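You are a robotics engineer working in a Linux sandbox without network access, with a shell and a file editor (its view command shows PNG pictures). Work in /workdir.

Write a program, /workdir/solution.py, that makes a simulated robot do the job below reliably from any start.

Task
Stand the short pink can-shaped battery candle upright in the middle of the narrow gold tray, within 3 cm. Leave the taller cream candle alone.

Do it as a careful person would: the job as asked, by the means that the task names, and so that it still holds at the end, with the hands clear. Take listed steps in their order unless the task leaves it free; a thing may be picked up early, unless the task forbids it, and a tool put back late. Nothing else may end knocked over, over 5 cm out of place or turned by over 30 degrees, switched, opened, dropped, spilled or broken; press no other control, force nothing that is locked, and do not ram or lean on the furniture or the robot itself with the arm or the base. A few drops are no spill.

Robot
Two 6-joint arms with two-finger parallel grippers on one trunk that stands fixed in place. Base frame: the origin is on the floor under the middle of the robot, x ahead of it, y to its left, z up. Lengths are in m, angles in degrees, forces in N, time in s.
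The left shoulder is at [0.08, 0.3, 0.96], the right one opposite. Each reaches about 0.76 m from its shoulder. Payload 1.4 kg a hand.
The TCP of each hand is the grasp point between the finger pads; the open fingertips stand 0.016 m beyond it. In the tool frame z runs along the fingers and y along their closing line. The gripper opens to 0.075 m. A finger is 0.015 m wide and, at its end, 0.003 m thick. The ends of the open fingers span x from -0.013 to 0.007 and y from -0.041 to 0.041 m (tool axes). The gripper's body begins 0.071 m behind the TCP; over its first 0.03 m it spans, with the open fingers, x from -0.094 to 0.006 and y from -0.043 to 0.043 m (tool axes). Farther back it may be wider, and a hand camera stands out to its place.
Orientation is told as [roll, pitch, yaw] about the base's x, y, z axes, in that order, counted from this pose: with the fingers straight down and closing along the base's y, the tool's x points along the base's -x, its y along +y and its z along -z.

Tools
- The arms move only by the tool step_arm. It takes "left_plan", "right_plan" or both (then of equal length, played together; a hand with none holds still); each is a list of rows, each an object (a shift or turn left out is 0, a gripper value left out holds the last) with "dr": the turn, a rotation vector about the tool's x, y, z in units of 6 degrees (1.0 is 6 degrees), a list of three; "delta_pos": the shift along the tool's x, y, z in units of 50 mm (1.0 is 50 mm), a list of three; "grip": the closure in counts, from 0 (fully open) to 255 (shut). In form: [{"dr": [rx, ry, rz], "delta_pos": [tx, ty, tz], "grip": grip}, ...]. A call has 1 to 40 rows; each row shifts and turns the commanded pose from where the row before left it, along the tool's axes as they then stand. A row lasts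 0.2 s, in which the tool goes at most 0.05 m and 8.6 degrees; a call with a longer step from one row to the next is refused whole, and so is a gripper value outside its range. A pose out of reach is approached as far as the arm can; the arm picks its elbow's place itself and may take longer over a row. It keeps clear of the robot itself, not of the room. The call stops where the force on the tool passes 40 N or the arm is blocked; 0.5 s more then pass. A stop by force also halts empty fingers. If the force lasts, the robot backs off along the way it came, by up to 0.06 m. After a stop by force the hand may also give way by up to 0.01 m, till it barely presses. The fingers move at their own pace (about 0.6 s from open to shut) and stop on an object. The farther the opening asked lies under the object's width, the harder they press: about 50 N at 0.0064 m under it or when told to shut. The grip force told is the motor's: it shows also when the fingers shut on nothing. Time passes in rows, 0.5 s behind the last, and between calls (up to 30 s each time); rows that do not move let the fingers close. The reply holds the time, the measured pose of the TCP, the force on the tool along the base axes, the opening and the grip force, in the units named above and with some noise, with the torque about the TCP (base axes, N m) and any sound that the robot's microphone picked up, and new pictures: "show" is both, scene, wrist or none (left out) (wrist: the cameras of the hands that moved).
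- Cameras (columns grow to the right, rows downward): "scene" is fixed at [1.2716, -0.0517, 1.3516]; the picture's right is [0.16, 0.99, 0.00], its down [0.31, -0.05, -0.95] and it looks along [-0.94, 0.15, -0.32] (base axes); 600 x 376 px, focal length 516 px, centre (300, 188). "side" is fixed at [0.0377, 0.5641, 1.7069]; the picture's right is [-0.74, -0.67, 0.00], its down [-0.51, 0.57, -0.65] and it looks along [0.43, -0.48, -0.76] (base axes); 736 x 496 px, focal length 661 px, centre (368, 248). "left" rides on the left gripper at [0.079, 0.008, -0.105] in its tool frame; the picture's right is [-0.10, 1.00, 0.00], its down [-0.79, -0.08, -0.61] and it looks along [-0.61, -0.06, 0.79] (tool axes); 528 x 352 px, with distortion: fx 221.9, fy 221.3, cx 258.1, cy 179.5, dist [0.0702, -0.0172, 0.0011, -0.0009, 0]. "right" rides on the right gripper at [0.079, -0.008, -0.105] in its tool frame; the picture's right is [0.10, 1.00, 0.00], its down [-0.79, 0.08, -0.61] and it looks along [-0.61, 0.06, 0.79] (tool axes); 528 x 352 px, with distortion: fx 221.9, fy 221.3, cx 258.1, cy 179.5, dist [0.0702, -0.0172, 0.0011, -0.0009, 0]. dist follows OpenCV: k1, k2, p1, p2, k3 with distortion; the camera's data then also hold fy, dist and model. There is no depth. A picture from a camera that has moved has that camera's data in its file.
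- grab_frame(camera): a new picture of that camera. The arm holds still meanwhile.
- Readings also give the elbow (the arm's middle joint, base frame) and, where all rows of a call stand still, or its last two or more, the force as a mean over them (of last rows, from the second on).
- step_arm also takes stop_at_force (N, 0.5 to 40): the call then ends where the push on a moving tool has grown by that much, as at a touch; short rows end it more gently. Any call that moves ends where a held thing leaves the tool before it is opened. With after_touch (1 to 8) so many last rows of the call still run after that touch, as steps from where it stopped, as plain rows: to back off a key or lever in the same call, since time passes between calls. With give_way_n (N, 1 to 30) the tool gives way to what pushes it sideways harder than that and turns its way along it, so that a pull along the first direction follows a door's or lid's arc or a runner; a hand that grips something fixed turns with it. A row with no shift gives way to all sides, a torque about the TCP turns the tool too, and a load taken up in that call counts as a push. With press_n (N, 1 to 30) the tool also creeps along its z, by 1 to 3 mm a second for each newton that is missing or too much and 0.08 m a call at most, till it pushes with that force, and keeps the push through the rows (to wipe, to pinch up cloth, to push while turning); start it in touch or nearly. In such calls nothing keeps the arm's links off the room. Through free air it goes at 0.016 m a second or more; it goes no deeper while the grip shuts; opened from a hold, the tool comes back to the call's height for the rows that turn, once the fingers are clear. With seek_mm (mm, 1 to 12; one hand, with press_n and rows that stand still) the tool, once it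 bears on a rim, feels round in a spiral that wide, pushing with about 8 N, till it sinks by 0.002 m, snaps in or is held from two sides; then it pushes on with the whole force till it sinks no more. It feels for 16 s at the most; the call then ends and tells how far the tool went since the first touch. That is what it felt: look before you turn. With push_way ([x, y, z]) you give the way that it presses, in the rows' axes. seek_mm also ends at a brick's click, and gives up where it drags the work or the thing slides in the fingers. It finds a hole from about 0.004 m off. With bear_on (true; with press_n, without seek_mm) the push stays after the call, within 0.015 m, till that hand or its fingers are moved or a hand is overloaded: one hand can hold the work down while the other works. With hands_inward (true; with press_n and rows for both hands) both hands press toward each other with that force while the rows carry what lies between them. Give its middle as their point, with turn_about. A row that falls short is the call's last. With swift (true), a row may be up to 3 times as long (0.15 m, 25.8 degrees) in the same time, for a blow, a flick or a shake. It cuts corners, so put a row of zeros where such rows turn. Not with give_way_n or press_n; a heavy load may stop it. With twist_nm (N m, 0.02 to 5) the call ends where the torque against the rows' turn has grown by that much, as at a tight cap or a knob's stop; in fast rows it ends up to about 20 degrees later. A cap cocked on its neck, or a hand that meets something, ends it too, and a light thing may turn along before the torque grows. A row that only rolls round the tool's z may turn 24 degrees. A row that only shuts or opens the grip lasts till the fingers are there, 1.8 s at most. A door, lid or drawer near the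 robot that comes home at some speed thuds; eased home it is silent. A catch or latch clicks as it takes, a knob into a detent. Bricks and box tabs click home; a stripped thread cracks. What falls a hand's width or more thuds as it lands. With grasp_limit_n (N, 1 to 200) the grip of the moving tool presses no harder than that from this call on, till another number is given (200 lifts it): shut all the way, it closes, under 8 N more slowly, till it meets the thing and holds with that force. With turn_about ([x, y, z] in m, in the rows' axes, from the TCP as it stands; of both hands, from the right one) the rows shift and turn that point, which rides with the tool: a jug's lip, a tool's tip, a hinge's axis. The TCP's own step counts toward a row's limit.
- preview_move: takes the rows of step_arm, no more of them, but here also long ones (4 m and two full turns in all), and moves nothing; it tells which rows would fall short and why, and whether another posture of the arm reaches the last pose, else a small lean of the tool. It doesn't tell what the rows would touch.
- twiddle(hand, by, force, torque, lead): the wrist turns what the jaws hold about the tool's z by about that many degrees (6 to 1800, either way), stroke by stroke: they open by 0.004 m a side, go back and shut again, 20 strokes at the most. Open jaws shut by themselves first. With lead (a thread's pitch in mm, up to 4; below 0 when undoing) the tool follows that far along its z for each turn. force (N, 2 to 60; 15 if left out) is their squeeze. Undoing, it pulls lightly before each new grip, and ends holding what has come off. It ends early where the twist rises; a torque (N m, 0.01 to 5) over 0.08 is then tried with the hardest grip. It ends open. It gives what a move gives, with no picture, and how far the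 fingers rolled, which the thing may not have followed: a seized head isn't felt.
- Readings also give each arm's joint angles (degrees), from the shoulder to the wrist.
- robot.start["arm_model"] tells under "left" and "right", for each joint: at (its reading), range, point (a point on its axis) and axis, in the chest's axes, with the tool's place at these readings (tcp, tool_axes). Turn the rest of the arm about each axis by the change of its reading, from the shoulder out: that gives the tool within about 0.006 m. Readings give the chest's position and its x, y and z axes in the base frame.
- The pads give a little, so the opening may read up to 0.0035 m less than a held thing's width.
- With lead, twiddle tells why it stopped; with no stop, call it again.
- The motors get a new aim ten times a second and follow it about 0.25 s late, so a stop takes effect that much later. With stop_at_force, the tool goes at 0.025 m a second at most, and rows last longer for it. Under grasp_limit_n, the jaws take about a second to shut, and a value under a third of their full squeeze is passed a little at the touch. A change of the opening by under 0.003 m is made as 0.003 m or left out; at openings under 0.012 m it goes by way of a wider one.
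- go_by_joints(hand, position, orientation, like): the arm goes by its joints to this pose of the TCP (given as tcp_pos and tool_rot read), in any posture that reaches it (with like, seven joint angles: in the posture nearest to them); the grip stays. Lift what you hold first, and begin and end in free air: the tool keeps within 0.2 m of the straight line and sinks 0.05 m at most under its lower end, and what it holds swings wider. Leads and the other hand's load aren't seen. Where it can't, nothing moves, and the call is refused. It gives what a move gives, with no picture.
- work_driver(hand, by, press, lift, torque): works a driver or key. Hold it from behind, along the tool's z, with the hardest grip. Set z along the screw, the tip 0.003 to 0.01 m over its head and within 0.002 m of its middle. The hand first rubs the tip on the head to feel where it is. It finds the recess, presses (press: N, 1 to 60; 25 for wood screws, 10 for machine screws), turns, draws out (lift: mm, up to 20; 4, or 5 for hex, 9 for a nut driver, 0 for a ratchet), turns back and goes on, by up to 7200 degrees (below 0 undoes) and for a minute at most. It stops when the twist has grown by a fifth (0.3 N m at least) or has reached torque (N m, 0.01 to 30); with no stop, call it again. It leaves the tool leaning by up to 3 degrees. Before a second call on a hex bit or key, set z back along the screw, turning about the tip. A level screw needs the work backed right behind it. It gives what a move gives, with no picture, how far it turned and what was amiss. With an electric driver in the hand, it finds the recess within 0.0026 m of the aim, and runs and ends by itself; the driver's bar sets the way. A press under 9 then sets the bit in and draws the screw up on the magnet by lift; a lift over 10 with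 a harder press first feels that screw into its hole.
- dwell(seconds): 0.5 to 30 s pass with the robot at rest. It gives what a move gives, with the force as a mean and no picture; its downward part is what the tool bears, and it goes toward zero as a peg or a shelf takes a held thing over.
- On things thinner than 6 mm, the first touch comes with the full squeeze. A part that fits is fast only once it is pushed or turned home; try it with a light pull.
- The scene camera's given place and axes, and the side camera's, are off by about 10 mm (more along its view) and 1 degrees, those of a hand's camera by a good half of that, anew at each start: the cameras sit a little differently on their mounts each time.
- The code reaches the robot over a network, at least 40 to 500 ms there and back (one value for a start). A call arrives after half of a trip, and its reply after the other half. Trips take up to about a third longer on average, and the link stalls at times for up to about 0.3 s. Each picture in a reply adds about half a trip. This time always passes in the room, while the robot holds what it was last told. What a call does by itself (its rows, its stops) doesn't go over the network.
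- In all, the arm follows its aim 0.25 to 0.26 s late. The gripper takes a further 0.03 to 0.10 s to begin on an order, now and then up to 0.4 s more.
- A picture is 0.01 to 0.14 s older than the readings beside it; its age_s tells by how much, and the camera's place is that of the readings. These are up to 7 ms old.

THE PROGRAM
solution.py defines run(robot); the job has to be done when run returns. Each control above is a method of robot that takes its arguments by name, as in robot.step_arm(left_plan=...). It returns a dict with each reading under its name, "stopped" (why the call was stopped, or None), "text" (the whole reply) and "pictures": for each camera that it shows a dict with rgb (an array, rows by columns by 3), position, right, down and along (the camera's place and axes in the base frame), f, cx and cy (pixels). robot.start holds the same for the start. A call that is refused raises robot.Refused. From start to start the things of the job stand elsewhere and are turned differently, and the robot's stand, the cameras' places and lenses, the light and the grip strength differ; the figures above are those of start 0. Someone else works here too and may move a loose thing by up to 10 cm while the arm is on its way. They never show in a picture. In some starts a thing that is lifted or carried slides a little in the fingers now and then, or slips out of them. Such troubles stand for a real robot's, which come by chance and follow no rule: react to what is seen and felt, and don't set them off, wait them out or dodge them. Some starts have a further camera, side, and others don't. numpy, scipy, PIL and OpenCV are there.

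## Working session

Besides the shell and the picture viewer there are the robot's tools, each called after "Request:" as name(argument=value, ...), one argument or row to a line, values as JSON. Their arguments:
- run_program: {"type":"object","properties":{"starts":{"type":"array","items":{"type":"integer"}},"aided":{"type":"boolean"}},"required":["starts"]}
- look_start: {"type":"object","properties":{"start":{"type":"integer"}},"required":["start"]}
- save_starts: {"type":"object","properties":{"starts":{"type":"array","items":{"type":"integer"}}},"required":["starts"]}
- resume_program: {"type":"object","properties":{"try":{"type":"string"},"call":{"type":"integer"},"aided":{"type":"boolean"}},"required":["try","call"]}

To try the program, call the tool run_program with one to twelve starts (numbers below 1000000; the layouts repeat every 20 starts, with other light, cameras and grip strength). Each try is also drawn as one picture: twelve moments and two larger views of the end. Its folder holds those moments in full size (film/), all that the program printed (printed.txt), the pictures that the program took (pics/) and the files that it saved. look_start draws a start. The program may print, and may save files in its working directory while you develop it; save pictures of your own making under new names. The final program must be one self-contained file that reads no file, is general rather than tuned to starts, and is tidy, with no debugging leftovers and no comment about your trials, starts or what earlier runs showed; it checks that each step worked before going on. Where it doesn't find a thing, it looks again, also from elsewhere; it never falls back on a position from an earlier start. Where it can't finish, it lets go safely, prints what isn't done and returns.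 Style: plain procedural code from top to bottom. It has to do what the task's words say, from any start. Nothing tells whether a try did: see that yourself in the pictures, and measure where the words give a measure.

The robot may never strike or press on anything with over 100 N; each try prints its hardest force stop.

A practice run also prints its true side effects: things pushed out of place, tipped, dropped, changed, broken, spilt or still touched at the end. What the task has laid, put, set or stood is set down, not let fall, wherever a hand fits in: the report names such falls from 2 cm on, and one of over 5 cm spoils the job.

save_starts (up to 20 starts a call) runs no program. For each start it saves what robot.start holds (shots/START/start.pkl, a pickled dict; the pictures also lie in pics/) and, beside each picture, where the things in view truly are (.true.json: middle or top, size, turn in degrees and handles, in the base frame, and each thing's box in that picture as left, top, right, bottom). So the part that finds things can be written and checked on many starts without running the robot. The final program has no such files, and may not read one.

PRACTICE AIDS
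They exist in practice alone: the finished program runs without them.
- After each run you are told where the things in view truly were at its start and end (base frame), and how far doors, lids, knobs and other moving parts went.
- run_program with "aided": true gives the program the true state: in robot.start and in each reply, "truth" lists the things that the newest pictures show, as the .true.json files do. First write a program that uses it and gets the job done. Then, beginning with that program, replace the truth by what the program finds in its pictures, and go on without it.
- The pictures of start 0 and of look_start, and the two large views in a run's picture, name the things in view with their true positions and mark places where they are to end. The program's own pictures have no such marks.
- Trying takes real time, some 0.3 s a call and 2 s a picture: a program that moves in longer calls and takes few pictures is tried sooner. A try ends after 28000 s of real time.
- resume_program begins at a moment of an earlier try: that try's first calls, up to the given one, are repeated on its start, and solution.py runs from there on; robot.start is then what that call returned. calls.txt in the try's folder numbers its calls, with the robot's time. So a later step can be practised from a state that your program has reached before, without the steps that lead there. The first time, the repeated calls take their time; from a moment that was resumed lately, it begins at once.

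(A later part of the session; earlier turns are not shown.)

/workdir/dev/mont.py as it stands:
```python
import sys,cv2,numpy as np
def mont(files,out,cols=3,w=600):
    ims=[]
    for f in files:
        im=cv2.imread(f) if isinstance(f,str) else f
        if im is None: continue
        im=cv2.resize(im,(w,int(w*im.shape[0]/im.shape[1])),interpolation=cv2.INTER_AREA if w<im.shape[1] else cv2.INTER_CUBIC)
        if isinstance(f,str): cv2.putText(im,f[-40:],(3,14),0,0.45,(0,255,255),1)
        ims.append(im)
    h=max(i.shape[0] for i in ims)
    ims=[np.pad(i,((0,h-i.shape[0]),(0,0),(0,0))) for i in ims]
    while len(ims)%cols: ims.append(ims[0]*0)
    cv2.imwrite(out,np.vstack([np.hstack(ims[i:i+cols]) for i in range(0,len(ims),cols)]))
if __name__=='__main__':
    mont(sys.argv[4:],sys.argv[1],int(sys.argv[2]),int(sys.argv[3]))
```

View /workdir/dev/a.png

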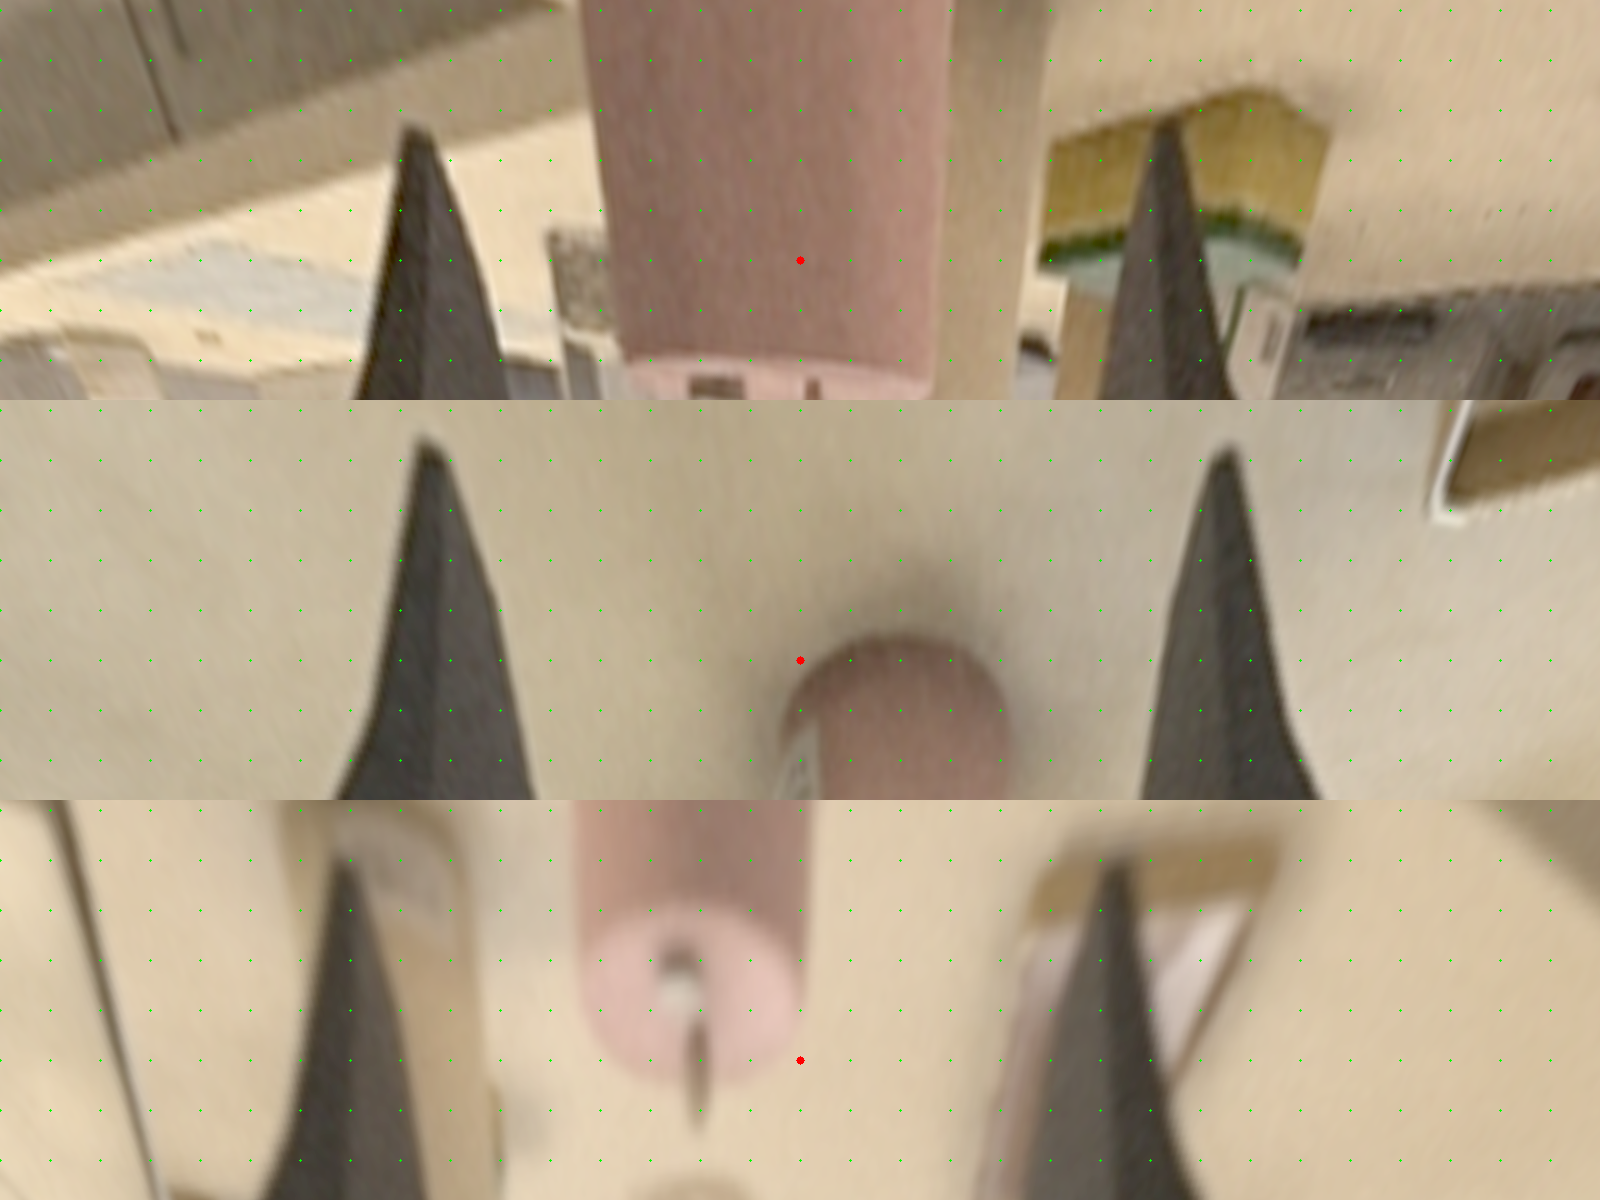

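```bash
cd /workdir; cat > dev/see.py <<'E'
import cv2
import numpy as np
from scipy.ndimage import uniform_filter1d
from scipy.spatial.transform import Rotation

UP = np.array([0.0, 0.0, 1.0])
COUNTER = 0.92
# Upright prisms: half length, half width, corner radius, height.
SHAPES = {
    "pink": (0.036, 0.036, 0.036, 0.087),
    "cream": (0.036, 0.036, 0.036, 0.122),
    "tray": (0.125, 0.045, 0.008, 0.018),
}
CELL = 0.004
GRID = np.stack(np.meshgrid(np.arange(0.1, 1.0, CELL), np.arange(-0.72, 0.72, CELL), indexing="ij"), -1)
# The edge of an open finger as its camera sees it, in the tool frame.
FINGER = np.array([[-17.6, 37.5, 4.3], [-7.4, 37.5, 14.3], [3, 37.5, 16], [3, 40.2, 16], [3, 44.3, -10], [3, 48, -19]]) / 1000


def turn(rotvec):
    return Rotation.from_rotvec(rotvec).as_matrix()


def rotvec_of(matrix):
    return Rotation.from_matrix(matrix).as_rotvec()


def unit(v):
    return v / np.maximum(np.linalg.norm(v, axis=-1, keepdims=True), 1e-9)


def ramp(x, zero, one):
    return np.clip((x - zero) / (one - zero), 0, 1)


def tool_pose(reading, side):
    tilt = Rotation.from_euler("xyz", reading[side + "_tool_rot"], degrees=True).as_matrix()
    return np.array(reading[side + "_tcp_pos"]), tilt @ np.diag([-1.0, 1.0, -1.0])


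def project(view, points):
    d = (points - view["position"]) @ view["axes"]
    ahead = d[..., 2:] > 0.01
    x, y = np.moveaxis(np.where(ahead, np.clip(d[..., :2] / np.maximum(d[..., 2:], 0.01), -3, 3), 3), -1, 0)
    k1, k2, p1, p2, k3 = view["dist"]
    r2 = np.minimum(x * x + y * y, 3)
    gain = 1 + r2 * (k1 + r2 * (k2 + r2 * k3))
    u = x * gain + 2 * p1 * x * y + p2 * (r2 + 2 * x * x)
    v = y * gain + 2 * p2 * x * y + p1 * (r2 + 2 * y * y)
    return np.stack([u, v], -1) * view["focal"] + view["centre"]


def sample(image, pixels):
    return cv2.remap(image, pixels.astype(np.float32), None, cv2.INTER_LINEAR)


def make_view(picture, counter_colour=None, pivot=None):
    """A picture with its geometry and, for each kind of thing, how well each pixel has its colour."""
    rgb = picture["rgb"].astype(np.float32)
    view = {
        "position": np.array(picture["position"]),
        "axes": turn(rotvec_of(np.array([picture["right"], picture["down"], picture["along"]]).T)),
        "focal": np.array([picture["f"], picture.get("fy", picture["f"])]),
        "centre": np.array([picture["cx"], picture["cy"]]),
        "dist": picture.get("dist", np.zeros(5)),
        "rgb": cv2.GaussianBlur(rgb, (0, 0), 0.7),
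    }
    view["pivot"] = view["position"] if pivot is None else pivot
    r, g, b = np.moveaxis(np.log(cv2.GaussianBlur(rgb, (0, 0), 0.9) + 4), -1, 0)
    colour = np.dstack([r - g, g - b, g])
    if counter_colour is None:
        middle = GRID[(abs(GRID - [0.6, 0.0]) < [0.15, 0.35]).all(-1)][None, ::3]
        seen = sample(colour, project(view, np.insert(middle, 2, COUNTER, -1)))[0]
        seen = seen[seen[:, 2] > 0]
        seen = seen[(seen[:, 1] > 0.17) & (seen[:, 2] > np.percentile(seen[:, 2], 40))]
        counter_colour = np.median(seen, 0)
    red, yellow, light = np.moveaxis(colour - counter_colour, -1, 0)
    view["counter_colour"] = counter_colour
    view["pink"] = ramp(red - 0.5 * np.maximum(yellow, 0) - 0.5 * np.maximum(-0.18 - yellow, 0), 0.04, 0.12) * ramp(light, -1.7, -1.4)
    view["tray"] = ramp(yellow, 0.05, 0.35) * ramp(red, -0.1, -0.02)
    view["cream"] = ramp(abs(red), 0.13, 0.08) * ramp(abs(yellow), 0.2, 0.13) * ramp(light, -0.95, -0.75)
    view["fingers"] = ramp(light + np.maximum(red, 0) + np.maximum(yellow, 0), -0.5, -1.3)
    hidden = (view["fingers"] > 0.6) & (pivot is not None)
    view["clear"] = 1 - cv2.morphologyEx(hidden.astype(np.float32), cv2.MORPH_OPEN, np.ones((3, 3)))
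    return view


def prism_outline(shape, eye):
    """Points on the silhouette of a prism seen from eye, with their tangents and outward directions."""
    a, b, radius, height = shape
    angles = np.radians(np.arange(2.5, 360, 5))
    normals = np.stack([np.cos(angles), np.sin(angles), 0 * angles], -1)
    corners = np.sign(normals) * [a - radius, b - radius, 0] + radius * normals
    closed = np.vstack([corners, corners[:1]])
    length = np.append(0, np.cumsum(np.linalg.norm(np.diff(closed, axis=0), axis=1)))
    at = np.linspace(0, length[-1], int(length[-1] / 0.003), endpoint=False)
    ring = np.stack([np.interp(at, length, c) for c in closed.T], -1)
    along = unit(np.roll(ring, -1, 0) - np.roll(ring, 1, 0))
    out = np.cross(along, UP)
    facing = ((eye - ring) * out).sum(1) > 0
    parts = []
    for z, sign, face_seen in ((0, -1, eye[2] < 0), (height, 1, eye[2] > height)):
        k = facing != face_seen
        parts.append(np.hstack([ring[k] + z * UP, along[k], out[k] + sign * UP]))
    slope = ((eye - corners) * normals).sum(1)
    for i in np.flatnonzero((slope > 0) != np.roll(slope > 0, 1)):
        j = i if abs(slope[i]) < abs(slope[i - 1]) else i - 1
        parts.append([[*(corners[j] + z * UP), *UP, *normals[j]] for z in np.arange(0.003, height - 0.002, 0.003)])
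    return np.split(np.vstack(parts), 3, axis=1)


def finger_outline():
    rows = []
    for mirror in ([1, 1, 1], [1, -1, 1]):
        outward = [[0, -1, 0], [0, -1, 0], [0, 0, 1], [0, 1, 0], [0, 1, 0]]
        for p, q, out in zip(FINGER * mirror, FINGER[1:] * mirror, np.multiply(outward, mirror)):
            rows += [[*(p + t * (q - p)), *unit(q - p), *out] for t in np.linspace(0.2, 0.8, 6)]
    return np.split(np.array(rows), 3, axis=1)


# A state has 12 numbers: the foot and the turn of a thing, then the camera's error in turn and in place.
def as_seen(view, state):
    """Origin and axes of the thing in the frame in which the camera's data hold."""
    back = turn(state[6:9]).T
    return view["pivot"] + back @ (state[:3] - state[9:] - view["pivot"]), back @ turn(state[3:6])


def pixels_of(view, state, points):
    origin, axes = as_seen(view, state)
    return project(view, origin + points @ axes.T)


def outline_in_view(view, kind, state):
    origin, axes = as_seen(view, state)
    eye = (view["position"] - origin) @ axes
    points, along, out = finger_outline() if kind == "fingers" else prism_outline(SHAPES[kind], eye)
    pixels = pixels_of(view, state, points)
    normal = unit(pixels_of(view, state, points + 1e-4 * along) - pixels)[:, ::-1] * [1, -1]
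    normal *= np.sign(((pixels_of(view, state, points + 1e-4 * out) - pixels) * normal).sum(1))[:, None]
    return points, pixels, normal


def find_edges(view, kind, pixels, normal, reach):
    """Along each normal: the offset of the thing's edge, how clear it is, and whether the place is in view."""
    steps = np.arange(-reach - 3, reach + 3.1, 0.5)
    at = pixels[:, None] + steps[:, None] * normal[:, None]
    like = uniform_filter1d(sample(view[kind], at), 5, axis=1)
    clear = sample(view["clear"], at)
    clear = np.minimum(clear[:, :-12], clear[:, 12:])
    slope = np.linalg.norm(np.gradient(sample(view["rgb"], at), axis=1), axis=2)[:, 6:-6] * 2
    inside, outside = like[:, 2:-10], like[:, 10:-2]
    contrast = inside * ramp(slope, 2, 10) if kind == "cream" else np.maximum(inside - outside, 0)
    steps = steps[6:-6]
    score = np.minimum(contrast, 0.6) ** 2 * slope * np.exp(-0.5 * (steps / reach) ** 2)
    if kind == "fingers":
        clear = np.ones_like(clear)
    best = np.argmax((score * clear)[:, 1:-1], axis=1) + 1
    rows = np.arange(len(pixels))
    low, top, high = (score[rows, best + k] for k in (-1, 0, 1))
    offset = steps[best] + 0.25 * np.clip((high - low) / np.maximum(2 * top - low - high, 1e-6), -1, 1)
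    in_view = clear[:, len(steps) // 2] > 0.5
    return offset, ramp(contrast[rows, best], 0.1, 0.4) * clear[rows, best], in_view


def fit_outline(view, kind, prior, spread, guess=None, reaches=(12, 12, 8, 6, 4, 3, 3)):
    """Pulls the thing's outline onto the edges in the picture, starting from what is known (prior, spread)."""
    state = np.array(prior if guess is None else guess)
    known = np.linalg.inv(spread)
    for reach in reaches:
        points, pixels, normal = outline_in_view(view, kind, state)
        offset, weight, in_view = find_edges(view, kind, pixels, normal, reach)
        slopes = np.stack([((pixels_of(view, state + d, points) - pixels) * normal).sum(1) for d in 1e-5 * np.eye(12)], 1) / 1e-5
        step = np.zeros(12)
        for scale in np.linspace(reach / 2, max(reach / 6, 0.7), 4):
            trust = weight / (1 + ((offset - slopes @ step) / scale) ** 2) ** 2 / 1.5 ** 2
            total = known + slopes.T @ (slopes * trust[:, None])
            step = np.linalg.solve(total, slopes.T @ (trust * offset) + known @ (prior - state))
        state = state + step
    hits = weight * (abs(offset - slopes @ step) < 1.5) * in_view
    return {
        "state": state,
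        "spread": np.linalg.inv(total),
        "match": hits.sum() / max(in_view.sum(), 25),
        "share": hits.mean(),
        "surprise": np.sqrt((state - prior) @ known @ (state - prior)),
    }


def top_down(view, name, height):
    return sample(view[name], project(view, np.insert(GRID, 2, COUNTER + height, -1)))


def shape_distance(shape, offset, yaw):
    """Distance on the counter from a prism's wall (negative inside) of points at offset from its middle."""
    a, b, radius, _ = shape
    d = abs(offset @ turn(yaw * UP)[:2, :2]) - [a - radius, b - radius]
    return np.linalg.norm(np.maximum(d, 0), axis=-1) + np.minimum(d.max(-1), 0) - radius


def rough_places(view, kind, count=5):
    """The places and turns on the counter at which the thing's colour and shape fit best."""
    shape = SHAPES[kind]
    height = shape[3]
    if kind == "tray":
        inside = top_down(view, kind, height / 2)
    else:
        inside = np.mean([top_down(view, kind, share * height) for share in (0.2, 0.5, 0.8, 1.0)], 0)
    if kind == "cream":
        slope = np.hypot(*np.gradient(view["rgb"].sum(2)))
        view["edges"] = cv2.GaussianBlur(ramp(slope, 4, 16), (0, 0), 1.5)
        edges = np.maximum(top_down(view, "edges", 0), top_down(view, "edges", height))
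        inside, outside = inside * (1 + edges), top_down(view, "edges", height / 2) / 2
    else:
        outside = np.minimum(top_down(view, kind, 0), top_down(view, kind, height))
    half = int((shape[0] + 0.025) / CELL)
    offset = np.moveaxis(np.mgrid[-half:half + 1, -half:half + 1], 0, -1) * CELL
    yaws = np.radians(np.arange(0, 180, 4)) if kind == "tray" else [0.0]
    scores = []
    for yaw in yaws:
        d = shape_distance(shape, offset, yaw)
        wall, around = (d > -0.007) & (d < 0.001), (d > 0.006) & (d < 0.02)
        scores.append(cv2.filter2D(inside, -1, wall / wall.sum()) - cv2.filter2D(outside, -1, around / around.sum()))
    best = np.max(scores, 0) * (np.hypot(GRID[..., 0] - 0.06, abs(GRID[..., 1]) - 0.3) < 0.78) * (GRID[..., 0] > 0.25)
    places = []
    for _ in range(count):
        i, j = np.unravel_index(np.argmax(best), best.shape)
        places.append([*GRID[i, j], COUNTER, 0, 0, yaws[np.argmax([s[i, j] for s in scores])]])
        best[np.linalg.norm(GRID - GRID[i, j], axis=-1) < 0.03] = -1
    return np.array(places)


def spread_of(*sigmas):
    return np.diag(np.square(np.maximum(np.concatenate([np.broadcast_to(s, 3) for s in sigmas]), 1e-5)))


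def detect(view, kind, camera_turn=0.015):
    spread = spread_of([0.05, 0.05, 0.002], [0, 0, 0.3 * (kind == "tray")], camera_turn, 0.006)
    fits = [fit_outline(view, kind, np.append(place, np.zeros(6)), spread, reaches=(8, 6, 4, 3, 3)) for place in rough_places(view, kind)]
    return max(fits, key=lambda fit: fit["share"] + fit["match"] - 0.01 * fit["surprise"] ** 2)


def fit_fingers(view, tcp, axes):
    prior = np.concatenate([tcp, rotvec_of(axes), np.zeros(6)])
    view = dict(view, pivot=view["position"])
    _, pixels, normal = outline_in_view(view, "fingers", prior)
    shifts = np.moveaxis(np.mgrid[-26:27, -26:27], 0, -1).reshape(-1, 1, 2)
    score = (sample(view["fingers"], pixels + shifts - 2 * normal) - sample(view["fingers"], pixels + shifts + 5 * normal)).sum(1)
    guess = prior.copy()
    guess[9:] = -view["axes"][:, :2] @ (shifts[np.argmax(score), 0] / view["focal"]) * 0.14
    return fit_outline(view, "fingers", prior, spread_of(0, 0, 0.008, 0.006), guess, reaches=(8, 6, 4, 3, 3, 3))
E
cat > dev/viz.py <<'E'
import cv2,numpy as np
def draw(S,view,kind,state,im=None,k=1,col=(0,255,0)):
    if im is None: im=cv2.resize(np.clip(view['rgb'],0,255).astype(np.uint8)[...,::-1],None,fx=k,fy=k,interpolation=cv2.INTER_CUBIC)
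    pts,px,n=S.outline_in_view(view,kind,state)
    off,w,iv=S.find_edges(view,kind,px,n,3)
    for p,o,ww,v in zip(px,off,w,iv):
        if abs(p).max()<3000:
            c=col if ww>.5 and abs(o)<1.5 else ((0,0,255) if v else (255,0,0))
            cv2.circle(im,tuple(np.round(((p+.5)*k-.5)).astype(int).tolist()),1 if k>1 else 0,c,-1)
    return im
E
cat > dev/t_fixed.py <<'E'
import sys,pickle,json,glob,time;sys.path.insert(0,'dev')
import numpy as np,see as S,viz
from mont import mont
def truth(s):
    T={}
    for f in glob.glob(f'shots/{s%20}/pics/*.true.json')+glob.glob(f'shots/{s}/pics/*.true.json'):
        for t in json.load(open(f))['things']:
            if t['name']=='battery candle':T['pink' if t['size'][2]<.13 else 'cream']=t
            if t['name']=='gold candle tray':T['tray']=t
    return T
if __name__=='__main__':
  ims=[]
  for s in map(int,sys.argv[1:]):
    d=pickle.load(open(f'shots/{s}/start.pkl','rb'));T=truth(s)
    for cam in('scene','side'):
        if cam not in d['pictures']:continue
        v=S.make_view(d['pictures'][cam]);line=f'{s:3d} {cam:5s}';im=None;bad=0
        for kind in('pink','tray','cream'):
            f=S.detect(v,kind);e=(f['state'][:2]-T[kind]['centre'][:2])*1000 if kind in T else np.zeros(2)
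            line+=f" | {kind} {e[0]:4.0f} {e[1]:4.0f} m{f['match']:.2f} s{f['share']:.2f} u{f['surprise']:.1f}"+('*' if np.hypot(*e)>50 else ' ')
            bad|=np.hypot(*e)>50
            im=viz.draw(S,v,kind,f['state'],im,2)
        print(line)
        if bad:ims.append(im)
  if ims:mont(ims[:9],'dev/a.png',3,640)
E
time python3 dev/t_fixed.py $(seq 0 19)
```

```text
  0 scene | pink  -18    8 m0.47 s0.47 u0.2  | tray  -28   13 m0.62 s0.62 u0.6  | cream  -15    9 m0.94 s0.94 u0.2 
  0 side  | pink   -1  -15 m0.96 s0.96 u0.4  | tray   40  -23 m0.72 s0.72 u2.9  | cream   -8  -18 m0.94 s0.94 u0.3 
  1 scene | pink   -3   -4 m0.69 s0.69 u2.1  | tray   -9   36 m0.74 s0.74 u0.6  | cream  157  871 m0.38 s0.38 u0.8*
  1 side  | pink   11    1 m0.93 s0.93 u0.4  | tray    3  -32 m0.95 s0.95 u2.3  | cream   11   -2 m0.82 s0.82 u0.3 
  2 scene | pink   15    3 m0.86 s0.86 u0.5  | tray    4  -14 m0.60 s0.60 u0.5  | cream   19    4 m0.72 s0.72 u0.5 
  2 side  | pink    9    3 m0.92 s0.92 u0.1  | tray   21   -8 m0.68 s0.68 u1.3  | cream  123 -190 m0.55 s0.55 u0.8*
  3 scene | pink   12   -2 m0.97 s0.97 u0.9  | tray  -14   12 m0.47 s0.47 u0.9  | cream  -79  677 m0.26 s0.26 u0.8*
  3 side  | pink   11   -4 m0.98 s0.98 u0.1  | tray   35  -17 m0.97 s0.97 u1.8  | cream  134   37 m0.51 s0.51 u0.4*
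  4 scene | pink   14    4 m0.97 s0.97 u0.8  | tray  -25   -8 m0.78 s0.78 u0.7  | cream    8    2 m0.87 s0.87 u0.6 
  4 side  | pink   -5   -8 m0.89 s0.89 u0.4  | tray   19  -32 m0.95 s0.94 u3.8  | cream    4   -3 m0.93 s0.93 u0.5 
  5 scene | pink    3   18 m0.43 s0.43 u0.6  | tray  -10   30 m0.83 s0.83 u1.2  | cream    6    8 m0.74 s0.74 u1.2 
  5 side  | pink    2   -8 m0.94 s0.94 u0.7  | tray   27  -17 m0.96 s0.96 u1.6  | cream  159 -403 m0.42 s0.42 u0.9*
  6 scene | pink    9    4 m0.97 s0.97 u1.5  | tray   -5  -15 m0.70 s0.70 u2.4  | cream    9    6 m0.87 s0.87 u1.4 
  6 side  | pink    6   -0 m0.95 s0.95 u1.0  | tray   10    2 m0.62 s0.62 u1.0  | cream -301  758 m0.50 s0.50 u1.0*
  7 scene | pink    8   -1 m0.96 s0.96 u1.1  | tray  -49   53 m0.64 s0.64 u1.2* | cream    9   -3 m0.93 s0.93 u1.1 
  7 side  | pink  -25   14 m0.78 s0.78 u0.6  | tray  -11   38 m0.90 s0.90 u1.6  | cream  154  357 m0.44 s0.44 u0.4*
  8 scene | pink    1  -16 m0.41 s0.41 u0.5  | tray   -5  -16 m0.33 s0.33 u0.6  | cream    0    0 m0.93 s0.93 u0.3 
  8 side  | pink    3    3 m0.92 s0.92 u0.2  | tray    1   29 m0.73 s0.73 u1.5  | cream    0    0 m0.29 s0.29 u0.7 
  9 scene | pink   -5   -1 m0.98 s0.98 u0.7  | tray  -14  -23 m0.94 s0.94 u3.0  | cream   -5   -9 m0.86 s0.86 u1.0 
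  9 side  | pink   -0   18 m0.88 s0.88 u0.5  | tray   18   42 m0.88 s0.88 u1.5  | cream  -45  341 m0.41 s0.41 u0.7*
 10 scene | pink    7    6 m0.89 s0.89 u0.8  | tray  -11  -21 m0.96 s0.96 u1.9  | cream    8    3 m0.98 s0.98 u0.7 
 10 side  | pink   -2    4 m1.00 s1.00 u0.4  | tray    8  -22 m0.71 s0.71 u1.7  | cream  159  378 m0.67 s0.67 u0.6*
 11 scene | pink  -22   16 m0.81 s0.81 u0.8  | tray  -44   23 m0.99 s0.99 u1.1  | cream  -19   14 m0.80 s0.80 u0.9 
 11 side  | pink   20    7 m1.00 s1.00 u0.9  | tray   36   22 m0.76 s0.76 u2.0  | cream -112 -522 m0.54 s0.54 u0.4*
 12 scene | pink    1   -0 m0.91 s0.91 u0.5  | tray  -14  -17 m0.85 s0.85 u2.2  | cream    2    3 m0.97 s0.97 u0.6 
 12 side  | pink    5   12 m0.97 s0.97 u0.9  | tray   20   18 m0.85 s0.85 u1.3  | cream  114  683 m0.32 s0.32 u0.4*
 13 scene | pink  -10    6 m0.76 s0.76 u0.6  | tray  -30   22 m0.52 s0.52 u1.3  | cream   57  109 m0.64 s0.52 u2.8*
 13 side  | pink   -2   15 m0.87 s0.87 u0.9  | tray   -1   32 m0.56 s0.56 u1.6  | cream   24   34 m0.43 s0.43 u0.2 
 14 scene | pink   10   -0 m0.95 s0.95 u0.4  | tray  -22    0 m0.93 s0.93 u2.0  | cream    3   -1 m0.87 s0.87 u0.7 
 14 side  | pink    9    4 m0.99 s0.99 u0.8  | tray   11    8 m0.43 s0.43 u0.7  | cream  148 -129 m0.33 s0.33 u0.5*
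 15 scene | pink   22    9 m0.91 s0.91 u0.9  | tray   -3   -6 m0.69 s0.69 u2.8  | cream   22   15 m0.99 s0.99 u1.1 
 15 side  | pink   -1    5 m0.96 s0.96 u0.6  | tray    4   -1 m0.67 s0.67 u0.5  | cream  242  -39 m0.46 s0.46 u0.4*
 16 scene | pink   22    5 m0.90 s0.90 u0.7  | tray  -15   -3 m0.90 s0.83 u3.1  | cream   26    5 m0.93 s0.93 u0.4 
 16 side  | pink   -8    1 m0.62 s0.62 u0.4  | tray    9   17 m0.97 s0.97 u1.6  | cream  153  111 m0.34 s0.34 u0.4*
 17 scene | pink   -1   12 m0.78 s0.78 u0.5  | tray  -20   -5 m0.80 s0.80 u1.1  | cream   -4    3 m0.66 s0.66 u0.7 
 17 side  | pink    9    6 m0.73 s0.73 u0.9  | tray   31   13 m0.98 s0.98 u1.9  | cream    7    3 m0.88 s0.88 u0.7 
 18 scene | pink   -6   -1 m0.60 s0.60 u0.3  | tray  -13   -6 m0.73 s0.73 u0.5  | cream    6   23 m0.99 s0.99 u0.8 
 18 side  | pink    3    3 m0.90 s0.90 u1.1  | tray    9    4 m0.52 s0.52 u1.2  | cream    3   -1 m0.89 s0.89 u0.7 
 19 scene | pink   18   -3 m0.92 s0.92 u1.0  | tray  -28  -17 m0.87 s0.87 u3.0  | cream   18    0 m0.96 s0.96 u1.5 
 19 side  | pink   -2    8 m0.87 s0.87 u0.6  | tray   23   26 m0.99 s0.99 u2.5  | cream  268  554 m0.42 s0.42 u0.5*
real	0m33.386s
user	0m33.313s
sys	0m0.168s
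```

```bash
cd /workdir; cat > dev/t2.py <<'E'
import sys,pickle;sys.path.insert(0,'dev')
import numpy as np,see as S,viz,cv2
from mont import mont
ims=[]
for s,cam in((4,'side'),(19,'side'),(19,'scene')):
    d=pickle.load(open(f'shots/{s}/start.pkl','rb'));v=S.make_view(d['pictures'][cam]);f=S.detect(v,'tray')
    _,px,_=S.outline_in_view(v,'tray',f['state']);c=((px.min(0)+px.max(0))/2).astype(int)
    for im in(viz.draw(S,v,'tray',f['state'],None,3),cv2.resize(np.dstack([v['tray']*255]*3).astype(np.uint8),None,fx=3,fy=3)):
        ims.append(im[max(0,c[1]-90)*3:(c[1]+90)*3,max(0,c[0]-105)*3:(c[0]+105)*3])
mont(ims[::2]+ims[1::2],'dev/a.png',3,630)
E
python3 dev/t2.py
```

```text
(no output)
```

View /workdir/dev/a.png

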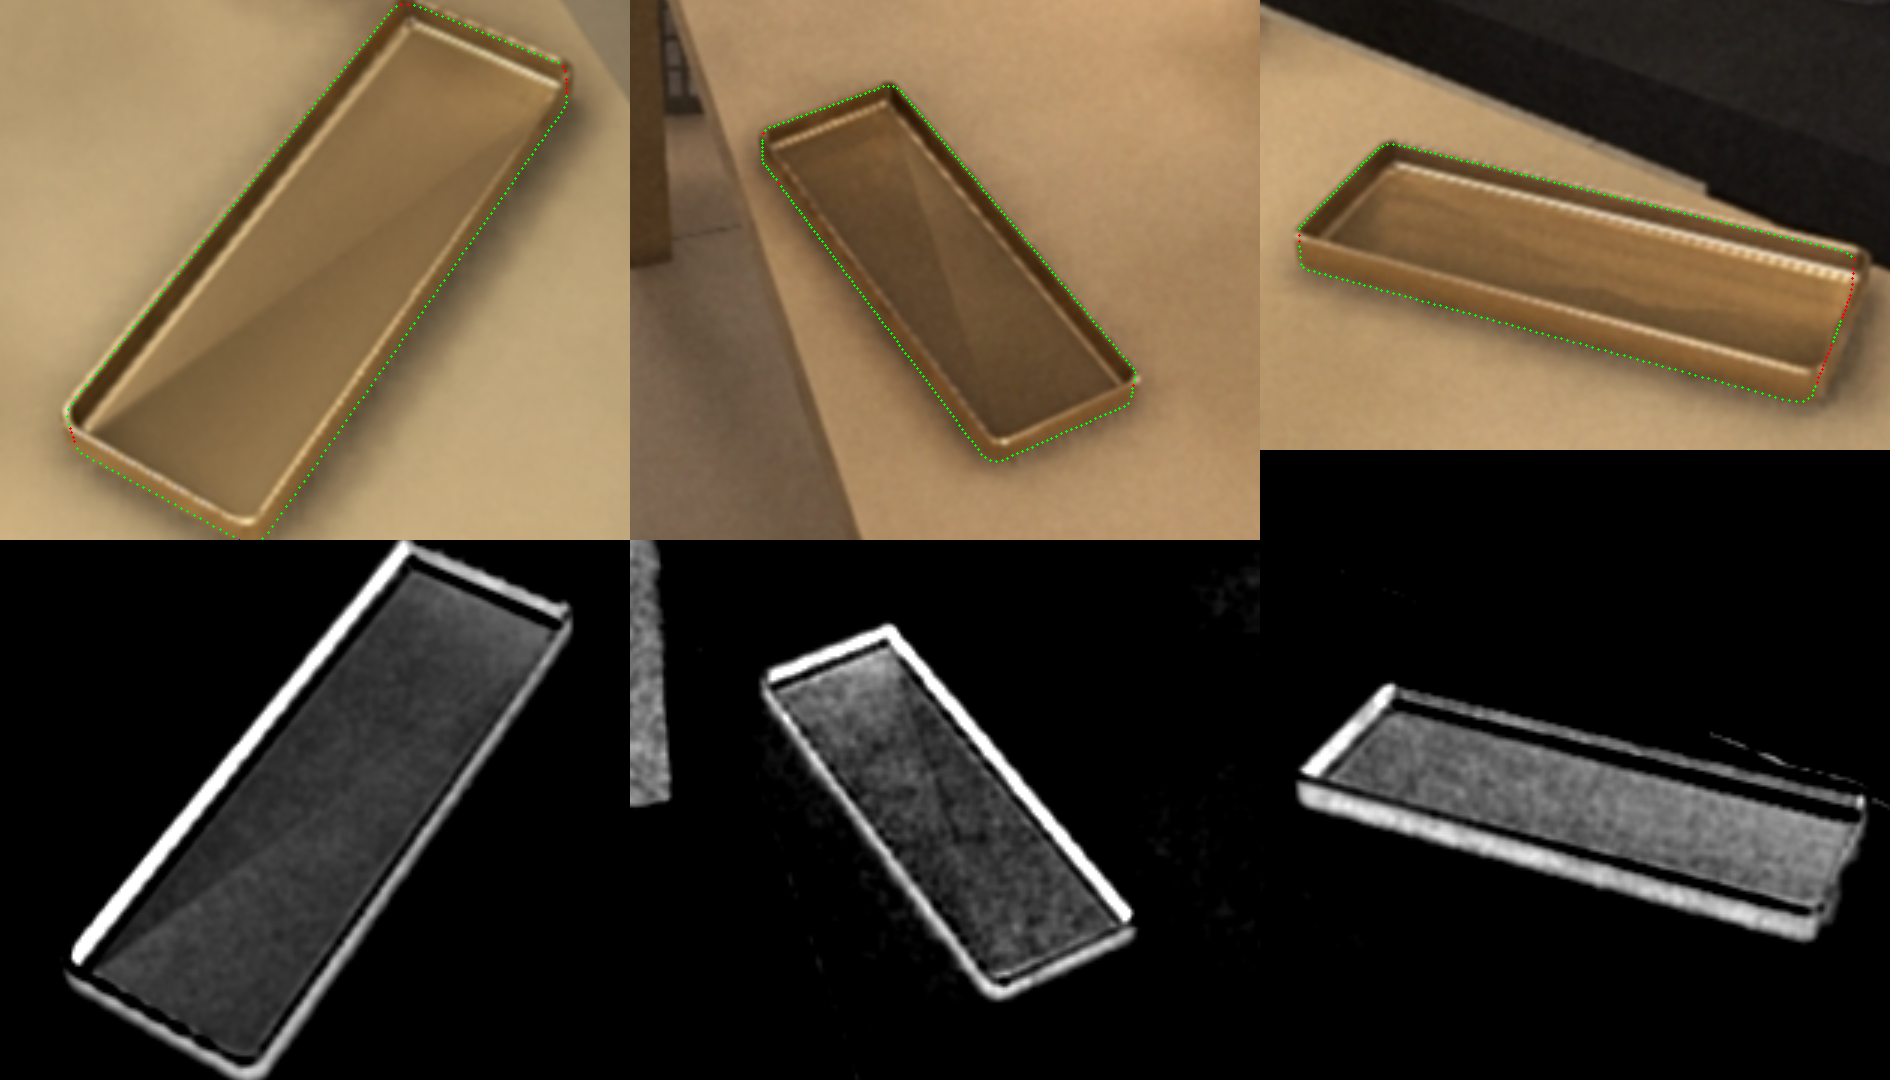

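```bash
cd /workdir; python3 - <<'E'
import re
s=open('dev/see.py').read()
s=s.replace('''# Upright prisms: half length, half width, corner radius, height.
SHAPES = {
    "pink": (0.036, 0.036, 0.036, 0.087),
    "cream": (0.036, 0.036, 0.036, 0.122),
    "tray": (0.125, 0.045, 0.008, 0.018),
}''','''# Upright prisms: half length, half width, corner radius, height, inset of the visible edge at foot and top.
SHAPES = {
    "pink": (0.036, 0.036, 0.036, 0.087, 0.001, 0.001),
    "cream": (0.036, 0.036, 0.036, 0.122, 0.001, 0.001),
    "tray": (0.125, 0.045, 0.008, 0.018, 0.001, 0.003),
}''')
s=s.replace("a, b, radius, height = shape\n    angles","a, b, radius, height, foot_inset, top_inset = shape\n    angles")
s=s.replace("for z, sign, face_seen in ((0, -1, eye[2] < 0), (height, 1, eye[2] > height)):","for z, sign, inset, face_seen in ((0, -1, foot_inset, eye[2] < 0), (height, 1, top_inset, eye[2] > height)):")
s=s.replace("ring[k] + z * UP, along","ring[k] + z * UP - inset * out[k], along")
s=s.replace("a, b, radius, _ = shape","a, b, radius = shape[:3]")
open('dev/see.py','w').write(s)
E
cat > dev/t3.py <<'E'
import sys,pickle;sys.path.insert(0,'dev')
import numpy as np,see as S,viz,cv2
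from mont import mont
from t_fixed import truth
np.set_printoptions(precision=1,suppress=True,linewidth=200)
ims=[]
for run,s,idx in(('003_start14',14,(1,4,5,8,10,13,15,21,22,23,24,25)),('002_start0',0,(1,2,3,12,25))):
    log=pickle.load(open(f'runs/{run}/log.pkl','rb'));T=truth(s);h='left'
    cc=S.make_view(log[1][1]['pictures'][h])['counter_colour']
    for i in idx:
        tag,r=log[i];t,R=S.tool_pose(r,h)
        v=S.make_view(r['pictures'][h],cc,t)
        ff=S.fit_fingers(v,t,R);im=viz.draw(S,dict(v,pivot=v['position']),'fingers',ff['state'],None,2)
        v['position']=v['position']+ff['state'][9:];v['axes']=S.turn(ff['state'][6:9])@v['axes']
        f=S.detect(v,'pink',0.06)
        prior=np.array([*T['pink']['centre'][:2],.92]+[0]*9)
        g=f['state'].copy();g[9:]+=prior[:3]-g[:3];g[:3]=prior[:3]
        f2=S.fit_outline(v,'pink',prior,S.spread_of(0.0005,0,0.06,0.008),g,(4,3,3))
        o,A=S.as_seen(v,f['state']);y=R[:,1];F=np.array([np.cross(y,S.UP),y,S.UP]);a=A[:,2];o=o+a*((t-o)@a)
        print(tag,'mount',R.T@ff['state'][9:]*1000,np.degrees(R.T@ff['state'][6:9]),'%.2f'%ff['share'],'| rel',F@(o-t)*1000,'m%.2f'%f['match'],'E',F@np.degrees(f2['state'][6:9]),F@f2['state'][9:]*1000)
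        if i in(1,3,4,24):ims.append(viz.draw(S,v,'pink',f['state'],im,2)[150:650,250:800])
mont(ims,'dev/a.png',3,550)
E
python3 dev/t3.py
```

```text
survey mount [ 1.7  0.9 -1.9] [-0.1  0.2  0.1] 1.00 | rel [316.8 -88.   27.1] m0.98 E [-1.2  5.1  1.5] [-0.7  1.4 -3.4]
pre0 mount [ 2.4  1.  -2.6] [-0.2  0.1  0.2] 0.98 | rel [146.3 -13.3  17.4] m0.75 E [-1.3  7.7  2.2] [-3.2  4.6 -7.8]
pre mount [ 2.1  0.8 -2.5] [-0.1  0.1  0.1] 1.00 | rel [199.5  -8.6  10.5] m0.43 E [-1.6  4.7  2.2] [ -6.7   7.5 -17.2]
side+ mount [ 2.4  1.2 -2.4] [-0.1  0.1  0.1] 1.00 | rel [103.9 -13.3   8.2] m0.40 E [-2.   5.7  2. ] [ -9.    6.8 -12.6]
side+ mount [ 2.3  0.9 -2.4] [-0.1  0.1  0.1] 1.00 | rel [123.3 -11.   11.8] m0.49 E [-1.9  4.8  1.4] [ -6.6   5.6 -16.9]
side+ mount [ 2.4  0.8 -2.3] [-0.1  0.1  0.1] 1.00 | rel [121.1 -14.4  12.7] m0.47 E [-1.7  4.3  1.7] [ -6.7   5.2 -17.4]
side- mount [ 1.9  0.7 -2.4] [-0.1  0.1  0.1] 1.00 | rel [101.  -15.3   7.3] m0.41 E [-2.   4.9  1.9] [ -8.3   6.5 -14.1]
side- mount [ 2.2  0.8 -2.3] [-0.1  0.1  0.1] 1.00 | rel [100.2  -8.4   8. ] m0.40 E [-2.1  5.1  2.2] [ -8.6   7.1 -13. ]
fwd mount [ 2.2  1.1 -2.3] [-0.2  0.1  0.1] 1.00 | rel [88.8 -8.9  5.3] m0.38 E [-2.4  4.7  2. ] [ -9.5   8.  -14.6]
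fwd mount [ 2.3  1.  -2.3] [-0.2  0.1  0.1] 1.00 | rel [93.7 -7.6  7.2] m0.61 E [-2.3  4.4  2.3] [ -8.    8.2 -15.7]
fwd mount [ 2.2  0.7 -2.6] [-0.1  0.1  0.1] 1.00 | rel [138.1  -2.5   5.5] m0.68 E [-2.1  4.6  1.9] [ -7.7   9.  -15.9]
hi mount [ 2.4  0.9 -2.5] [-0.1  0.1  0.1] 1.00 | rel [172.6  -1.   17.7] m0.48 E [-1.7  5.9  1.1] [ -2.6   2.2 -17.6]
look mount [-2.  -2.8 -3. ] [ 0.   0.1 -0. ] 1.00 | rel [203.6  14.2   5.1] m0.82 E [ 1.9  1.4 -3.2] [-0.5 -5.1 -0.2]
pre0 mount [-1.7 -2.4 -2.5] [-0.   0.1  0. ] 1.00 | rel [121.2   6.1   6.9] m0.87 E [ 3.9  3.3 -1.4] [-1.5 -4.  -2.2]
pre mount [-1.5 -2.6 -3.6] [0.  0.1 0. ] 0.97 | rel [98.3  4.3  2.2] m0.88 E [ 3.6  1.3 -0.7] [-1.5 -2.1 -2.8]
side+ mount [-1.2 -2.6 -3.4] [ 0.   0.1 -0. ] 0.98 | rel [98.7  2.3  2.3] m0.91 E [ 3.6  1.3 -1.6] [-1.7 -4.5 -2.5]
near mount [-0.9 -2.7 -4.3] [-0.   0.1  0. ] 0.98 | rel [66.2 -6.7  1.7] m0.89 E [3.6 0.9 0.2] [-2.1 -0.2 -3.8]
```

View /workdir/dev/a.png

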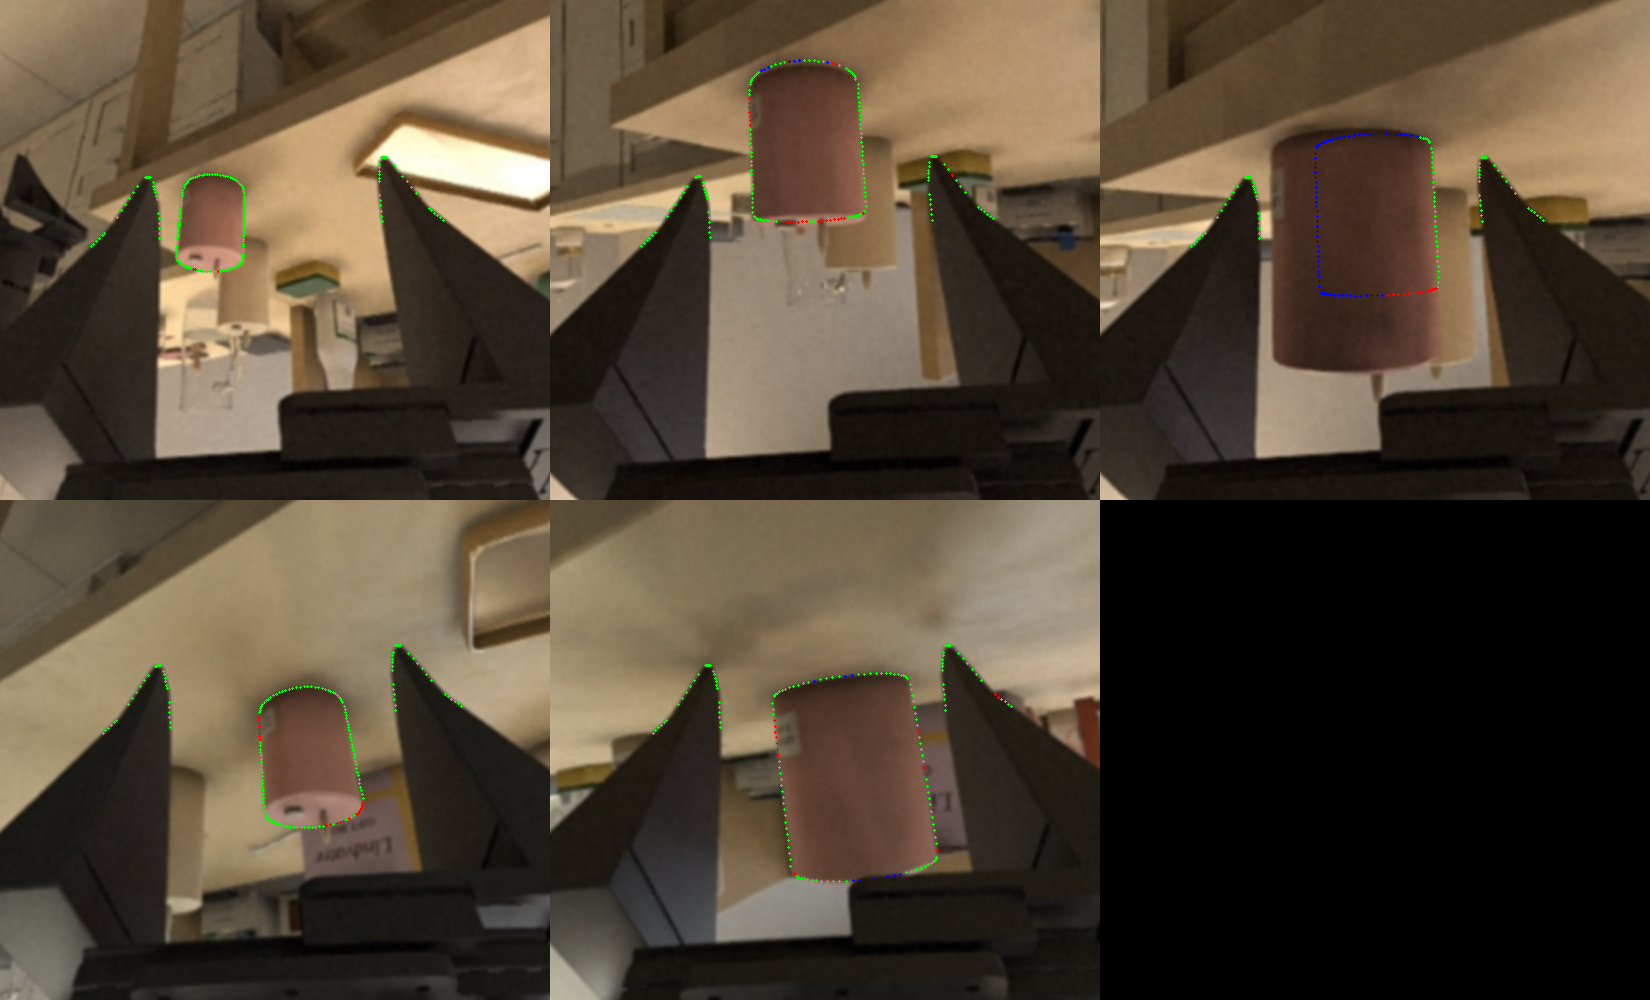

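```bash
cd /workdir; cat > dev/t4.py <<'E'
import sys,pickle;sys.path.insert(0,'dev')
import numpy as np,see as S,cv2
np.set_printoptions(precision=1,suppress=True,linewidth=200)
log=pickle.load(open('runs/002_start0/log.pkl','rb'));h='left'
r=log[1][1];t,R=S.tool_pose(r,h);v=S.make_view(r['pictures'][h],None,t);ff=S.fit_fingers(v,t,R)
c=R.T@(v['position']+ff['state'][9:]-t);A=R.T@S.turn(ff['state'][6:9])@v['axes']
K=np.array([[221.9,0,258.1],[0,221.3,179.5],[0,0,1]])
for px,ax,val in(((102,270),1,-.066),((461,273),1,.066),((131,228),1,-.06),((428,226),1,.06),((157,327),1,-.045),((415,331),1,.045),((209,295),1,-.0375),((209,250),1,-.0375),((335,262),1,.0375),((275,266),2,-.047),((330,261),2,-.047),((148,352),1,-.045)):
    d=A@np.append(cv2.undistortPoints(np.array([[px]],float),K,v['dist'])[0,0],1)
    print(px,1000*(c+d*(val-c[ax])/d[ax]))
E
python3 dev/t4.py
```

```text
(102, 270) [ -1.5 -66.  -58.1]
(461, 273) [ -2.9  66.  -65.7]
(131, 228) [  3.5 -60.  -41.6]
(428, 226) [  6.6  60.  -52.9]
(157, 327) [-20.1 -45.  -72.7]
(415, 331) [ -8.5  45.  -80.6]
(209, 295) [-54.8 -37.5 -45. ]
(209, 250) [-38.9 -37.5 -25.7]
(335, 262) [-45.2  37.5 -34.2]
(275, 266) [-25.4   2.9 -47. ]
(330, 261) [-23.3  29.5 -47. ]
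(148, 352) [-19.5 -45.  -80.6]
```

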